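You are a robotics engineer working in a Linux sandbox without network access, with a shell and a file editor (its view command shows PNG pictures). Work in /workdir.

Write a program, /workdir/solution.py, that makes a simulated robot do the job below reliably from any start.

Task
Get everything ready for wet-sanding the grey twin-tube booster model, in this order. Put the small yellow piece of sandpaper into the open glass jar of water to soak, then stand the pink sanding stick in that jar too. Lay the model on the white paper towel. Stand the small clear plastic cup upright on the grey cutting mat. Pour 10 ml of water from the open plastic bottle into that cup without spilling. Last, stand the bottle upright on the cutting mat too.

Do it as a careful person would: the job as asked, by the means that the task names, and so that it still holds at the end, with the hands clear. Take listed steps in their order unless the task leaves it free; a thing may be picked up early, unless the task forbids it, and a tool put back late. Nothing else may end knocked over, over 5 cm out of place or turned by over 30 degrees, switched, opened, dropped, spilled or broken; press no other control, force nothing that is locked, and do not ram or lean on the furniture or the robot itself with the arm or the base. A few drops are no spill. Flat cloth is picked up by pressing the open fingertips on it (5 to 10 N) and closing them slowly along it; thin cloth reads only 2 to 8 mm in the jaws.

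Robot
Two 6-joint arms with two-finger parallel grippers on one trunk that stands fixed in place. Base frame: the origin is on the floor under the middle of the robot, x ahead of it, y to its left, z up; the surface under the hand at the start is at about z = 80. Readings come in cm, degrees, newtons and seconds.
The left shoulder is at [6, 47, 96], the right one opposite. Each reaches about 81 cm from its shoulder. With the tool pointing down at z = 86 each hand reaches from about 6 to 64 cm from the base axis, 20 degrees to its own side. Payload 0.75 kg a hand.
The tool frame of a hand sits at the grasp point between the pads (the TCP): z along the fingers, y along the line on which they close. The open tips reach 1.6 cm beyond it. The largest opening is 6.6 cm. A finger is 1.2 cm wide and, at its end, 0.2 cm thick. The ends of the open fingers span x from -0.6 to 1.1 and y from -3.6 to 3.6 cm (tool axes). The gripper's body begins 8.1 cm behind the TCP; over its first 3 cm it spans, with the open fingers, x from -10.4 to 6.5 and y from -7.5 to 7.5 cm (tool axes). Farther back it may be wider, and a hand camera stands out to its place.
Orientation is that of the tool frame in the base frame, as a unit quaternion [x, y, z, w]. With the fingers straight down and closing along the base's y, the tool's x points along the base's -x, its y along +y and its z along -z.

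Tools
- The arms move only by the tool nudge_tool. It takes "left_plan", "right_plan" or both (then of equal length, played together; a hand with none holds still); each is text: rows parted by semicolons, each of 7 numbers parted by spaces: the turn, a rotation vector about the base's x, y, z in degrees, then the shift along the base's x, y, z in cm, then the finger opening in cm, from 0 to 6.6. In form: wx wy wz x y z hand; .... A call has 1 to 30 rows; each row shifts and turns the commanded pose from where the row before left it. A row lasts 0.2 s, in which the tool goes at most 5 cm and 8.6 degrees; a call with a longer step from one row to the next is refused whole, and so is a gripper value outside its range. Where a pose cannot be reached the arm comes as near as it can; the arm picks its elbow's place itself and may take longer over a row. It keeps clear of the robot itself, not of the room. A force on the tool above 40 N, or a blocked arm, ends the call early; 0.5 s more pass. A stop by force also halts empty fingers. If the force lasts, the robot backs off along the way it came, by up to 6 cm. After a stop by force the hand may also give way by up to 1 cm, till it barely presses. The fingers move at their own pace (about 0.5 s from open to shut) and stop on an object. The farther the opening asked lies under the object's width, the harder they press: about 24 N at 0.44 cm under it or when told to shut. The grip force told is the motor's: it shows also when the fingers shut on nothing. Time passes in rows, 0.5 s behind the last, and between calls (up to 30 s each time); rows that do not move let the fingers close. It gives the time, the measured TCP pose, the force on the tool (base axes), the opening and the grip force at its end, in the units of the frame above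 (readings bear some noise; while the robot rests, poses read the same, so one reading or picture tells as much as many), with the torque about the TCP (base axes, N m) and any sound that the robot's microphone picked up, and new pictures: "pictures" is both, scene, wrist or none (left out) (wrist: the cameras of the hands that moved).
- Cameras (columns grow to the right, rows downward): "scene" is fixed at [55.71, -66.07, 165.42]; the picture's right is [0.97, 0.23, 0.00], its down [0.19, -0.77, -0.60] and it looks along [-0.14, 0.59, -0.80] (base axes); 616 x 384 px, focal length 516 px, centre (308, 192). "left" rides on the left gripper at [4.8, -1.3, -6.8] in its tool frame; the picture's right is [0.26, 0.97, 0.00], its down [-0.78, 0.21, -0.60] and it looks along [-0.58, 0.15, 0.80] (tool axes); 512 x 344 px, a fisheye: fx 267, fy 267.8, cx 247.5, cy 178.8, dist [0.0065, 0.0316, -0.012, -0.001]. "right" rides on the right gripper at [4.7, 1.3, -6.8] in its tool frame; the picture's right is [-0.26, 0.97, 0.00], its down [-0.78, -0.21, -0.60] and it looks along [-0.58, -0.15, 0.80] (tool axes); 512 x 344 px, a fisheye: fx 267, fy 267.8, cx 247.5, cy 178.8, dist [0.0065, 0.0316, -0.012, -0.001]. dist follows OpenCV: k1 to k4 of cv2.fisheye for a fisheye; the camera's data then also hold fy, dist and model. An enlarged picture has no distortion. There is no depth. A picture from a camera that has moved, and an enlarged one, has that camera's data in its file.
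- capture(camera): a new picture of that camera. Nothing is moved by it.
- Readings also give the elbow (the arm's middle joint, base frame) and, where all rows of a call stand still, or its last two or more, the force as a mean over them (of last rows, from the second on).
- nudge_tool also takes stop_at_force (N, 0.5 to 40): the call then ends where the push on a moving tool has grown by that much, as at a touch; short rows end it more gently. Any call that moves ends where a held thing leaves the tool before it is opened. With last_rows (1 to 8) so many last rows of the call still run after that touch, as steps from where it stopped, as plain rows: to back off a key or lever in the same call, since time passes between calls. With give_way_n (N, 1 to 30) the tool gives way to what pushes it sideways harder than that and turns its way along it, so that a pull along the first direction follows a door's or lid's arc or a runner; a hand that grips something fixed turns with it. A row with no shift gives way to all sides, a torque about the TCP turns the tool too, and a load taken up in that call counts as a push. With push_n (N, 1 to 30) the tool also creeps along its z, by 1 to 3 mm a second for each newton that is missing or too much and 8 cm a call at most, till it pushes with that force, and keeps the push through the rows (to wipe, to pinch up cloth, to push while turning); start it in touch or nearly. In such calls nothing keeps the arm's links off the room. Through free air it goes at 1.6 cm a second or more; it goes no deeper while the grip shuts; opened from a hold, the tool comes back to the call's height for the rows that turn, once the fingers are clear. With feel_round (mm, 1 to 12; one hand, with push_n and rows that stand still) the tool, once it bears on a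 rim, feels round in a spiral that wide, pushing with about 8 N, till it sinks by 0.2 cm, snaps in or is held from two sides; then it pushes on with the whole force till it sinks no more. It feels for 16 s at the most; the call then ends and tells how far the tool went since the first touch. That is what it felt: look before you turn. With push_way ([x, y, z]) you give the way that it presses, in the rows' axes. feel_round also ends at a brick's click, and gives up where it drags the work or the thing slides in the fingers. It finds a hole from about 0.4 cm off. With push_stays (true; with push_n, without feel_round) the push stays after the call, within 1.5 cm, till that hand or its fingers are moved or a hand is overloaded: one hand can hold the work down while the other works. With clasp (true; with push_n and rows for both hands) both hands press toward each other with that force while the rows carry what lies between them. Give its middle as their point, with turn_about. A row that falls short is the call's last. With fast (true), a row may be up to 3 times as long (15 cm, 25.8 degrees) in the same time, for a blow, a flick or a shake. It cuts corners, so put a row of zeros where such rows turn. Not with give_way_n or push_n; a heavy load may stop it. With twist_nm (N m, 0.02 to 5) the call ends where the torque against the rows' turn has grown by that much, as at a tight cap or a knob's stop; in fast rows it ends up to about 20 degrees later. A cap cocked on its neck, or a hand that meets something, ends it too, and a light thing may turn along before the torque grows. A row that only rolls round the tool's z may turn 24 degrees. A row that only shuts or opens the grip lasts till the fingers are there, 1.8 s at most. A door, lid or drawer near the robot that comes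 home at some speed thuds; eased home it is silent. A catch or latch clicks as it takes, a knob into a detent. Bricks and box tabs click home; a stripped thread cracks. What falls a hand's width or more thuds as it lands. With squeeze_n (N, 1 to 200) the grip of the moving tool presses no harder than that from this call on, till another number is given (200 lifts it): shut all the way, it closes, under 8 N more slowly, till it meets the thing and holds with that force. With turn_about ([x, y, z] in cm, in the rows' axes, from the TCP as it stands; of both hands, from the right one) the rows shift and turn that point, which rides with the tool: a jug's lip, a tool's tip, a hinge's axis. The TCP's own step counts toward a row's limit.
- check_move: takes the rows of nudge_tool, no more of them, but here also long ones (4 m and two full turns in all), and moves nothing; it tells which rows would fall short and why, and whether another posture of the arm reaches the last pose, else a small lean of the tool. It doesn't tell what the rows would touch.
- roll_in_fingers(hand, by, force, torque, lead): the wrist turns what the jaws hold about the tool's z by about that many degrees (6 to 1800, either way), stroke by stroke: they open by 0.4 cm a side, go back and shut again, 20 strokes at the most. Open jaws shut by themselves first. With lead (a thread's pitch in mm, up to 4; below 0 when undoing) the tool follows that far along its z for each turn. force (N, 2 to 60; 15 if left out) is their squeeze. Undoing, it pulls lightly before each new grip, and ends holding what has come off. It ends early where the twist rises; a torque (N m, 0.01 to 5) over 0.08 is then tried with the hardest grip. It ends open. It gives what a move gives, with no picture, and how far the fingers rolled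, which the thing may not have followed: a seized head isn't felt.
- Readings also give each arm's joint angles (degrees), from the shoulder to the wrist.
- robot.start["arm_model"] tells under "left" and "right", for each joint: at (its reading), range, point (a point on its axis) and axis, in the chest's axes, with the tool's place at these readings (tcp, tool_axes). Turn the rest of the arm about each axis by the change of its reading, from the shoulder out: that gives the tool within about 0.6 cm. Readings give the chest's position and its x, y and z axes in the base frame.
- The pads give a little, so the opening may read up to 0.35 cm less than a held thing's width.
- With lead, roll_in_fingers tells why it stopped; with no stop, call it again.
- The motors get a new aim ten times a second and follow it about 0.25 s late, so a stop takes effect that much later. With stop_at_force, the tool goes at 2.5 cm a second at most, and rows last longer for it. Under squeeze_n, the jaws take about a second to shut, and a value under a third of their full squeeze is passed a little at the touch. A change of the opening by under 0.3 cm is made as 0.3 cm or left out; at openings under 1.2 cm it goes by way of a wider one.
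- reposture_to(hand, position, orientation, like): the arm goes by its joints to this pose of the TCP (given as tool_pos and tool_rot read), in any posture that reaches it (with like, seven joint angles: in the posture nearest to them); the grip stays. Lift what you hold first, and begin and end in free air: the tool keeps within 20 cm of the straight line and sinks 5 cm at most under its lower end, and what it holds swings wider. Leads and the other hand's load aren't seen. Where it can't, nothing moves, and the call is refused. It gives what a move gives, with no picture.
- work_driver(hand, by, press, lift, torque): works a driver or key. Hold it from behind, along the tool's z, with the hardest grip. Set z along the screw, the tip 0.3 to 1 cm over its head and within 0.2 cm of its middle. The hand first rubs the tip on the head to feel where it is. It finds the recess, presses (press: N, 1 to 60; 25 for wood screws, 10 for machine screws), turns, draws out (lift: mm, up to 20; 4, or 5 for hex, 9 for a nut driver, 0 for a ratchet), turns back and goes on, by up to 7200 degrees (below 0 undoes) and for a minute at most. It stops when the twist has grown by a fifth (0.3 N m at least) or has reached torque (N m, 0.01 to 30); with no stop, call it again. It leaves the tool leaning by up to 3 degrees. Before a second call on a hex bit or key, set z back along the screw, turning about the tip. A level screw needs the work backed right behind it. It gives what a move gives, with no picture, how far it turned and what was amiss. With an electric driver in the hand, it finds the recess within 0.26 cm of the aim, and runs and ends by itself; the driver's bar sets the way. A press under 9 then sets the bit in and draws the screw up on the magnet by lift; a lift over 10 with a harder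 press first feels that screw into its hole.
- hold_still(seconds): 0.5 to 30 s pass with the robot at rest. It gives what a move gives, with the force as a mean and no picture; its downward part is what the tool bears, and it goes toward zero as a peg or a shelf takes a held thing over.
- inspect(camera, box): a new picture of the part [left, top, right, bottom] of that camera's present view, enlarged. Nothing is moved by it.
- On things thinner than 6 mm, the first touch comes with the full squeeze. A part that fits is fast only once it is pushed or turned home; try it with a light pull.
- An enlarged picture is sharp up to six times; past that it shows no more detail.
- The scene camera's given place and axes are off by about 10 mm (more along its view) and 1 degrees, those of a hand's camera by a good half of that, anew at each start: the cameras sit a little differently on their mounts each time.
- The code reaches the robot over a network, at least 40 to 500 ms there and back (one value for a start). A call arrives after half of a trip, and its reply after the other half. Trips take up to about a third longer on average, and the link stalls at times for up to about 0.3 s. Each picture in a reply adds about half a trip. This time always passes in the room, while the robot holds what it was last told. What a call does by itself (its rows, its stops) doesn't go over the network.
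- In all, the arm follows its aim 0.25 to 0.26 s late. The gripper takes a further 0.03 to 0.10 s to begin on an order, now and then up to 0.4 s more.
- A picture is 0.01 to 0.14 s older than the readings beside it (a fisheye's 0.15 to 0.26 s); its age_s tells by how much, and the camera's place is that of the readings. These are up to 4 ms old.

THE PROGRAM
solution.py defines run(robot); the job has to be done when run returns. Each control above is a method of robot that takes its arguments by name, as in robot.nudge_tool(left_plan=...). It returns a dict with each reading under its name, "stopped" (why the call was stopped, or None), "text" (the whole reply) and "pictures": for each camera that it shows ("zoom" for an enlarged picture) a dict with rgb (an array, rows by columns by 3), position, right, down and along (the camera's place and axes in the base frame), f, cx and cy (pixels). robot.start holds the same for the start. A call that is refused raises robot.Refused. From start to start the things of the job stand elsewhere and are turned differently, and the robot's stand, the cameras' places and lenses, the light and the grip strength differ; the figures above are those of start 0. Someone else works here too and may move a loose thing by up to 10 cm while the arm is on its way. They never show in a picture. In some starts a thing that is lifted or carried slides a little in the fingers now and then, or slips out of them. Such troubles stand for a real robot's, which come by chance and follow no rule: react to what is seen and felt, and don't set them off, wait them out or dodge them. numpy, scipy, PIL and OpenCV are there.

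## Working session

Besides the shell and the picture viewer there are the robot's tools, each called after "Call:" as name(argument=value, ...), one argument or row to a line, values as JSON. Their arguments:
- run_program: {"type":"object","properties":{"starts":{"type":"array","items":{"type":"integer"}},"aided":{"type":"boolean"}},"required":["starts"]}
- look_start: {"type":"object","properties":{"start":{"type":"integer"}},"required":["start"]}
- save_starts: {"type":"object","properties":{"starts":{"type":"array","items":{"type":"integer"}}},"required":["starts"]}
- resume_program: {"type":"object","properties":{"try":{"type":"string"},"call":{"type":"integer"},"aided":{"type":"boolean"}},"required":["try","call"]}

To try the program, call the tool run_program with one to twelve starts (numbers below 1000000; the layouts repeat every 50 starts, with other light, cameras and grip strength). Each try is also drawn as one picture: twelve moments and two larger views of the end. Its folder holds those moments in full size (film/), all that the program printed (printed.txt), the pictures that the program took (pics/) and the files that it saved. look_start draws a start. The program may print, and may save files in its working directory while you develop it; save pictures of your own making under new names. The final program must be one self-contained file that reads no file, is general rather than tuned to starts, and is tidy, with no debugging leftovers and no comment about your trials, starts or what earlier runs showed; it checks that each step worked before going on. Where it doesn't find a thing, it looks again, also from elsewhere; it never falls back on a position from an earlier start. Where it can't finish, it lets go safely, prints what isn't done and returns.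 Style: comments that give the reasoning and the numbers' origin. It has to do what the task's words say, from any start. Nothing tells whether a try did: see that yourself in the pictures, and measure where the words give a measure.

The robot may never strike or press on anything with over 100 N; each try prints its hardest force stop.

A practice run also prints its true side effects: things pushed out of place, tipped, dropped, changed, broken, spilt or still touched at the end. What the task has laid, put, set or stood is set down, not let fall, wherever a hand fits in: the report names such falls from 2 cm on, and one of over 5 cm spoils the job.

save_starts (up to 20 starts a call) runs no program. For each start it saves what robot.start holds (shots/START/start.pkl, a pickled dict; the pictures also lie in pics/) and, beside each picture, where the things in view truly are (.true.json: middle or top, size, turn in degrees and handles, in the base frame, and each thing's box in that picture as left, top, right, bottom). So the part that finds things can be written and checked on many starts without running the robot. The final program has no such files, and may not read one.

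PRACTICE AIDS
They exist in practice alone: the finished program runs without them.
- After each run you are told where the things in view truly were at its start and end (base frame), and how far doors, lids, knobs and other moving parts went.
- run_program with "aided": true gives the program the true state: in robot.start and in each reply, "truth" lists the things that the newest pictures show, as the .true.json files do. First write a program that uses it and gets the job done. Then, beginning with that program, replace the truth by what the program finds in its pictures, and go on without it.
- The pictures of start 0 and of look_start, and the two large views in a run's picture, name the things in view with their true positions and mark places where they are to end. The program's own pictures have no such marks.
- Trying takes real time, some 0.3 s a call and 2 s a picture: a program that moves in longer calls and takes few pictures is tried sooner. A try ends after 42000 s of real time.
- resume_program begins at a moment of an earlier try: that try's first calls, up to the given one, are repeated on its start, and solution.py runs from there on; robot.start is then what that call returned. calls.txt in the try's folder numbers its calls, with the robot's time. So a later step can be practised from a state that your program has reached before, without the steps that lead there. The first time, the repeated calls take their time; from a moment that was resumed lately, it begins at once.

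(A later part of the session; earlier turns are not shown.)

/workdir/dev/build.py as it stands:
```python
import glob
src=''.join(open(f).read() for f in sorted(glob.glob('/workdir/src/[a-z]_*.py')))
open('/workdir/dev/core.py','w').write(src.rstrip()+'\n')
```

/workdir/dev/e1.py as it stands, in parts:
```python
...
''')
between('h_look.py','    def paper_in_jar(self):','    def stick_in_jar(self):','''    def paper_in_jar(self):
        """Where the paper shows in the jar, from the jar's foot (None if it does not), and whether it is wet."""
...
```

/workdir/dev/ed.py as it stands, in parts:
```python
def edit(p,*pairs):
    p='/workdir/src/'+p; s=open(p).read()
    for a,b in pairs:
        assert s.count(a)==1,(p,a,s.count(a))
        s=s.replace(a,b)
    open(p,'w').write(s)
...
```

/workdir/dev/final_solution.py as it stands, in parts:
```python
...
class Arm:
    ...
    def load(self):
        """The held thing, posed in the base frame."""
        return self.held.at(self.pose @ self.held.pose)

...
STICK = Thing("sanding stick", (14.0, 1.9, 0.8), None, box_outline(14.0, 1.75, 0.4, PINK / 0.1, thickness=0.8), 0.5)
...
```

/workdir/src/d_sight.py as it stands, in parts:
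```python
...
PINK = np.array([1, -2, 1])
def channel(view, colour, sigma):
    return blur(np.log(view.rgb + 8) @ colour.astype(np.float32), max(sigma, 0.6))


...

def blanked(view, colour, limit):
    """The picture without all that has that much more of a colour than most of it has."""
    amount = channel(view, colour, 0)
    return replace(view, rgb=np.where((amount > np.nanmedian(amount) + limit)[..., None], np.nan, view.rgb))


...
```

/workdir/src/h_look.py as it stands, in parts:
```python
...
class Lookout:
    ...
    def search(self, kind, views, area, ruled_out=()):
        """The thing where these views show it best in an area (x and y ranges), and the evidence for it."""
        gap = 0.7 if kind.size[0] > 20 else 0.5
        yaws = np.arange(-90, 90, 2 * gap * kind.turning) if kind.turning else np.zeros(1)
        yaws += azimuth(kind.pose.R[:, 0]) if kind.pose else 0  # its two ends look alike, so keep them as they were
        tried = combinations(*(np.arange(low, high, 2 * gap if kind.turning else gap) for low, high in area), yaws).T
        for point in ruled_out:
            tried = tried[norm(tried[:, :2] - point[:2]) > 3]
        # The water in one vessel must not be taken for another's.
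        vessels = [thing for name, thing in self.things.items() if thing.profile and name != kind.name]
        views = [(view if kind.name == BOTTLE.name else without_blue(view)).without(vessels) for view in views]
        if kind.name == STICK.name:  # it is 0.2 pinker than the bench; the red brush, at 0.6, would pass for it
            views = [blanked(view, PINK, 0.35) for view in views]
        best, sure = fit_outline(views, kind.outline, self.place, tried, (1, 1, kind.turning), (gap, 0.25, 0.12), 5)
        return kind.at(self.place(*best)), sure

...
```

```bash
cd /workdir/dev; export OMP_NUM_THREADS=1; python3 - <<'E' || exit 1
from ed import edit
edit('d_sight.py',('''def blanked(view, colour, limit):
    """The picture without all that has that much more of a colour than most of it has."""
    amount = channel(view, colour, 0)
''','''def blanked(view, colour, limit, sigma=0):
    """The picture without all that has that much more of a colour than most of it has."""
    amount = channel(view, colour, sigma)
'''))
edit('h_look.py',('''        if kind.name == STICK.name:  # it is 0.2 pinker than the bench; the red brush, at 0.6, would pass for it
            views = [blanked(view, PINK, 0.35) for view in views]
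''','''        if kind.name == STICK.name:
            # It is 0.2 pinker than the bench; a red brush, at 0.6, would pass for it. Blur hides colour fringes.
            views = [blanked(view, PINK, 0.33, 1.5) for view in views]
'''))
E
python3 build.py; python3 final.py; cp final_solution.py ../solution.py; md5sum ../solution.py; diff old/solution_061.py ../solution.py; cat jarpics.py lev2.py
```

```text
2164 lines; long: []
53b6e1105154b5fccb29acf750854895  ../solution.py
668a669,674
> def blanked(view, colour, limit, sigma=0):
>     """The picture without all that has that much more of a colour than most of it has."""
>     amount = channel(view, colour, sigma)
>     return replace(view, rgb=np.where((amount > np.nanmedian(amount) + limit)[..., None], np.nan, view.rgb))
> 
> 
670,672c676,677
<     """The picture with all that is deep blue blanked out, as the bottle's ring and cap would pass for water."""
<     blue = channel(view, -YELLOW, 0)
<     return replace(view, rgb=np.where((blue > np.nanmedian(blue) + 0.6)[..., None], np.nan, view.rgb))
---
>     """The bottle's deep blue ring and cap would pass for water."""
>     return blanked(view, -YELLOW, 0.6)
845,846c850,851
< # All sizes were measured on the things themselves. The colour changes that count as clear are about a third
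< # of those that they show against the bench.
---
> # All sizes were measured on the things themselves. The colour changes that count as clear are a third to
> # a half of those that they show against the bench.
1524a1530,1532
>         if kind.name == STICK.name:
>             # It is 0.2 pinker than the bench; a red brush, at 0.6, would pass for it. Blur hides colour fringes.
>             views = [blanked(view, PINK, 0.33, 1.5) for view in views]
"""close-ups of the jar in unaided runs: last steep one, and a late one of the scene camera"""
from lev import *
def crop(v,p,r):
    c=v.pixel(p); s=v.focal[0]*r/norm(p-v.pose.p)
    M=np.array([[150/s,0,150-c[0]*150/s],[0,150/s,150-c[1]*150/s]])
    return cv2.warpAffine(np.clip(v.rgb,0,255).astype(np.uint8)[...,::-1].copy(),M,(300,300))
ims=[]
for a in sys.argv[1:]:
    run,x,y=a.split(','); p=np.array([float(x),float(y),83.0])
    V=[(c,load(f)) for (c,prev),f in zooms(run)]
    V=[(c,v) for c,v in V if v.inside(v.pixel(p),25) and (p-v.pose.p)@v.pose.R[:,2]>5]
    res=lambda v:v.focal[0]/norm(p-v.pose.p)
    steep=[(c,v) for c,v in V if unit(p-v.pose.p)[2]<-0.9 and v.pose.p[2]<125 and res(v)>22]
    scene=[(c,v) for c,v in V if v.pose.p[2]>135 and res(v)>10]
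    for (c,v),r in ((max(steep,key=lambda t:res(t[1])+t[0]/8),5),(scene[-1],9)):
        im=crop(v,p+(r>6)*3*UP,r); cv2.putText(im,'%s call %d'%(run,c),(4,16),0,.55,(0,0,255),2); ims.append(im)
cv2.imwrite('m.png',grid(ims,4))
"""dose of an unaided run, with the camera posed by the mat's print in the wide close-ups and the true cup and mat places"""
from lev import *
def dose(run,cx,cy,mx,my):
    V=[(c,prev,load(p)) for (c,prev),p in zooms(run)]
    last=[v for c,prev,v in V if prev=='hold_still' and v.pose.p[2]<125 and v.focal[0]>600][-1]
    near=[(c,prev,v) for c,prev,v in V if norm(v.pose.p-last.pose.p)<1.0 and v.pose.R[:,2]@last.pose.R[:,2]>0.999]
    mat=flat_pose(mx,my,MAT_TOP); place=lambda a,b:flat_pose(a,b,MAT_TOP)
    first=[v for c,prev,v in near if abs(v.focal[0]/last.focal[0]-1)<.15][1]
    h,w=first.rgb.shape[:2]; ray=first.pose.R@np.r_[(np.array([w,h])/2-first.centre)/first.focal,1]
    mid=first.pose.p+ray*(MAT_TOP+2-first.pose.p[2])/ray[2]
    seen,_=fit_outline([first],CUP.outline,place,combinations(np.arange(mid[0]-2,mid[0]+2,.3),np.arange(mid[1]-2,mid[1]+2,.3)).T,(1,1),(.3,.15))
    a,b=(unit(np.r_[p,MAT_TOP+2]-first.pose.p) for p in (seen,(cx,cy))); found=[]
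    for v in [t[2] for t in sorted(near,key=lambda t:t[2].focal[0])[:3]]:
        for share in (0.5,1):
          for roll in (-5,-2.5,0,2.5,5):
            R=turn(roll*b)@turn(share*np.degrees(np.cross(a,b)))
            d=norm(np.r_[cx,cy,MAT_TOP+2]-v.pose.p); p=np.r_[cx,cy,MAT_TOP+2]-d*(R@a)
            s=sight_mat(replace(v,pose=Pose(p,R@v.pose.R)),mat,(1.0,0.6,0.4,0.25,0.2,0.15)); found.append((len(s.points)*s.share,v,s))
    _,v,s=max(found,key=lambda t:t[0]); fix=(mat@s.view.pose)@v.pose.inverse()
    S=[(c,prev,replace(v,pose=fix@v.pose)) for c,prev,v in near if abs(v.focal[0]/last.focal[0]-1)<.15]
    place=lambda a,b:flat_pose(a,b,MAT_TOP)
    xy,sure=fit_outline([S[1][2]],CUP.outline,place,combinations(np.arange(cx-1,cx+1,.2),np.arange(cy-1,cy+1,.2)).T,(1,1),(.25,.12,.07))
    cup=CUP.at(place(*xy)); L=np.array([cup_content(v,cup)[1] for c,prev,v in S])
    k=np.argmax(L>np.median(L[:12])+1.2); before=np.median(L[max(k-7,0):k-1])
    print(run,'marks %d %.2f'%(len(s.points),s.share),'cup off',(xy-[cx,cy]).round(2),'sure %.2f'%sure,'before %.1f after %.1f dose %.1f'%(before,L[-1],L[-1]-before),flush=True)
for a in sys.argv[1:]:
    r,*n=a.split(','); dose(r,*map(float,n))
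```

Call:
save_starts(
  starts=[3001,3002,3003,3004,3005,3006,3007,3008,3009,3010,3011,3012,3013,3014,3015,3016,3017,3018,3019,3020],
)

```text
shots/3001: start.pkl, pics/000_scene.true.json, pics/000_right.true.json, pics/000_left.true.json
shots/3002: start.pkl, pics/000_scene.true.json, pics/000_right.true.json, pics/000_left.true.json
shots/3003: start.pkl, pics/000_scene.true.json, pics/000_right.true.json, pics/000_left.true.json
shots/3004: start.pkl, pics/000_scene.true.json, pics/000_right.true.json, pics/000_left.true.json
shots/3005: start.pkl, pics/000_scene.true.json, pics/000_right.true.json, pics/000_left.true.json
shots/3006: start.pkl, pics/000_scene.true.json, pics/000_right.true.json, pics/000_left.true.json
shots/3007: start.pkl, pics/000_scene.true.json, pics/000_right.true.json, pics/000_left.true.json
shots/3008: start.pkl, pics/000_scene.true.json, pics/000_right.true.json, pics/000_left.true.json
shots/3009: start.pkl, pics/000_scene.true.json, pics/000_right.true.json, pics/000_left.true.json
shots/3010: start.pkl, pics/000_scene.true.json, pics/000_right.true.json, pics/000_left.true.json
shots/3011: start.pkl, pics/000_scene.true.json, pics/000_right.true.json, pics/000_left.true.json
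shots/3012: start.pkl, pics/000_scene.true.json, pics/000_right.true.json, pics/000_left.true.json
shots/3013: start.pkl, pics/000_scene.true.json, pics/000_right.true.json, pics/000_left.true.json
shots/3014: start.pkl, pics/000_scene.true.json, pics/000_right.true.json, pics/000_left.true.json
shots/3015: start.pkl, pics/000_scene.true.json, pics/000_right.true.json, pics/000_left.true.json
shots/3016: start.pkl, pics/000_scene.true.json, pics/000_right.true.json, pics/000_left.true.json
shots/3017: start.pkl, pics/000_scene.true.json, pics/000_right.true.json, pics/000_left.true.json
shots/3018: start.pkl, pics/000_scene.true.json, pics/000_right.true.json, pics/000_left.true.json
shots/3019: start.pkl, pics/000_scene.true.json, pics/000_right.true.json, pics/000_left.true.json
shots/3020: start.pkl, pics/000_scene.true.json, pics/000_right.true.json, pics/000_left.true.json
```

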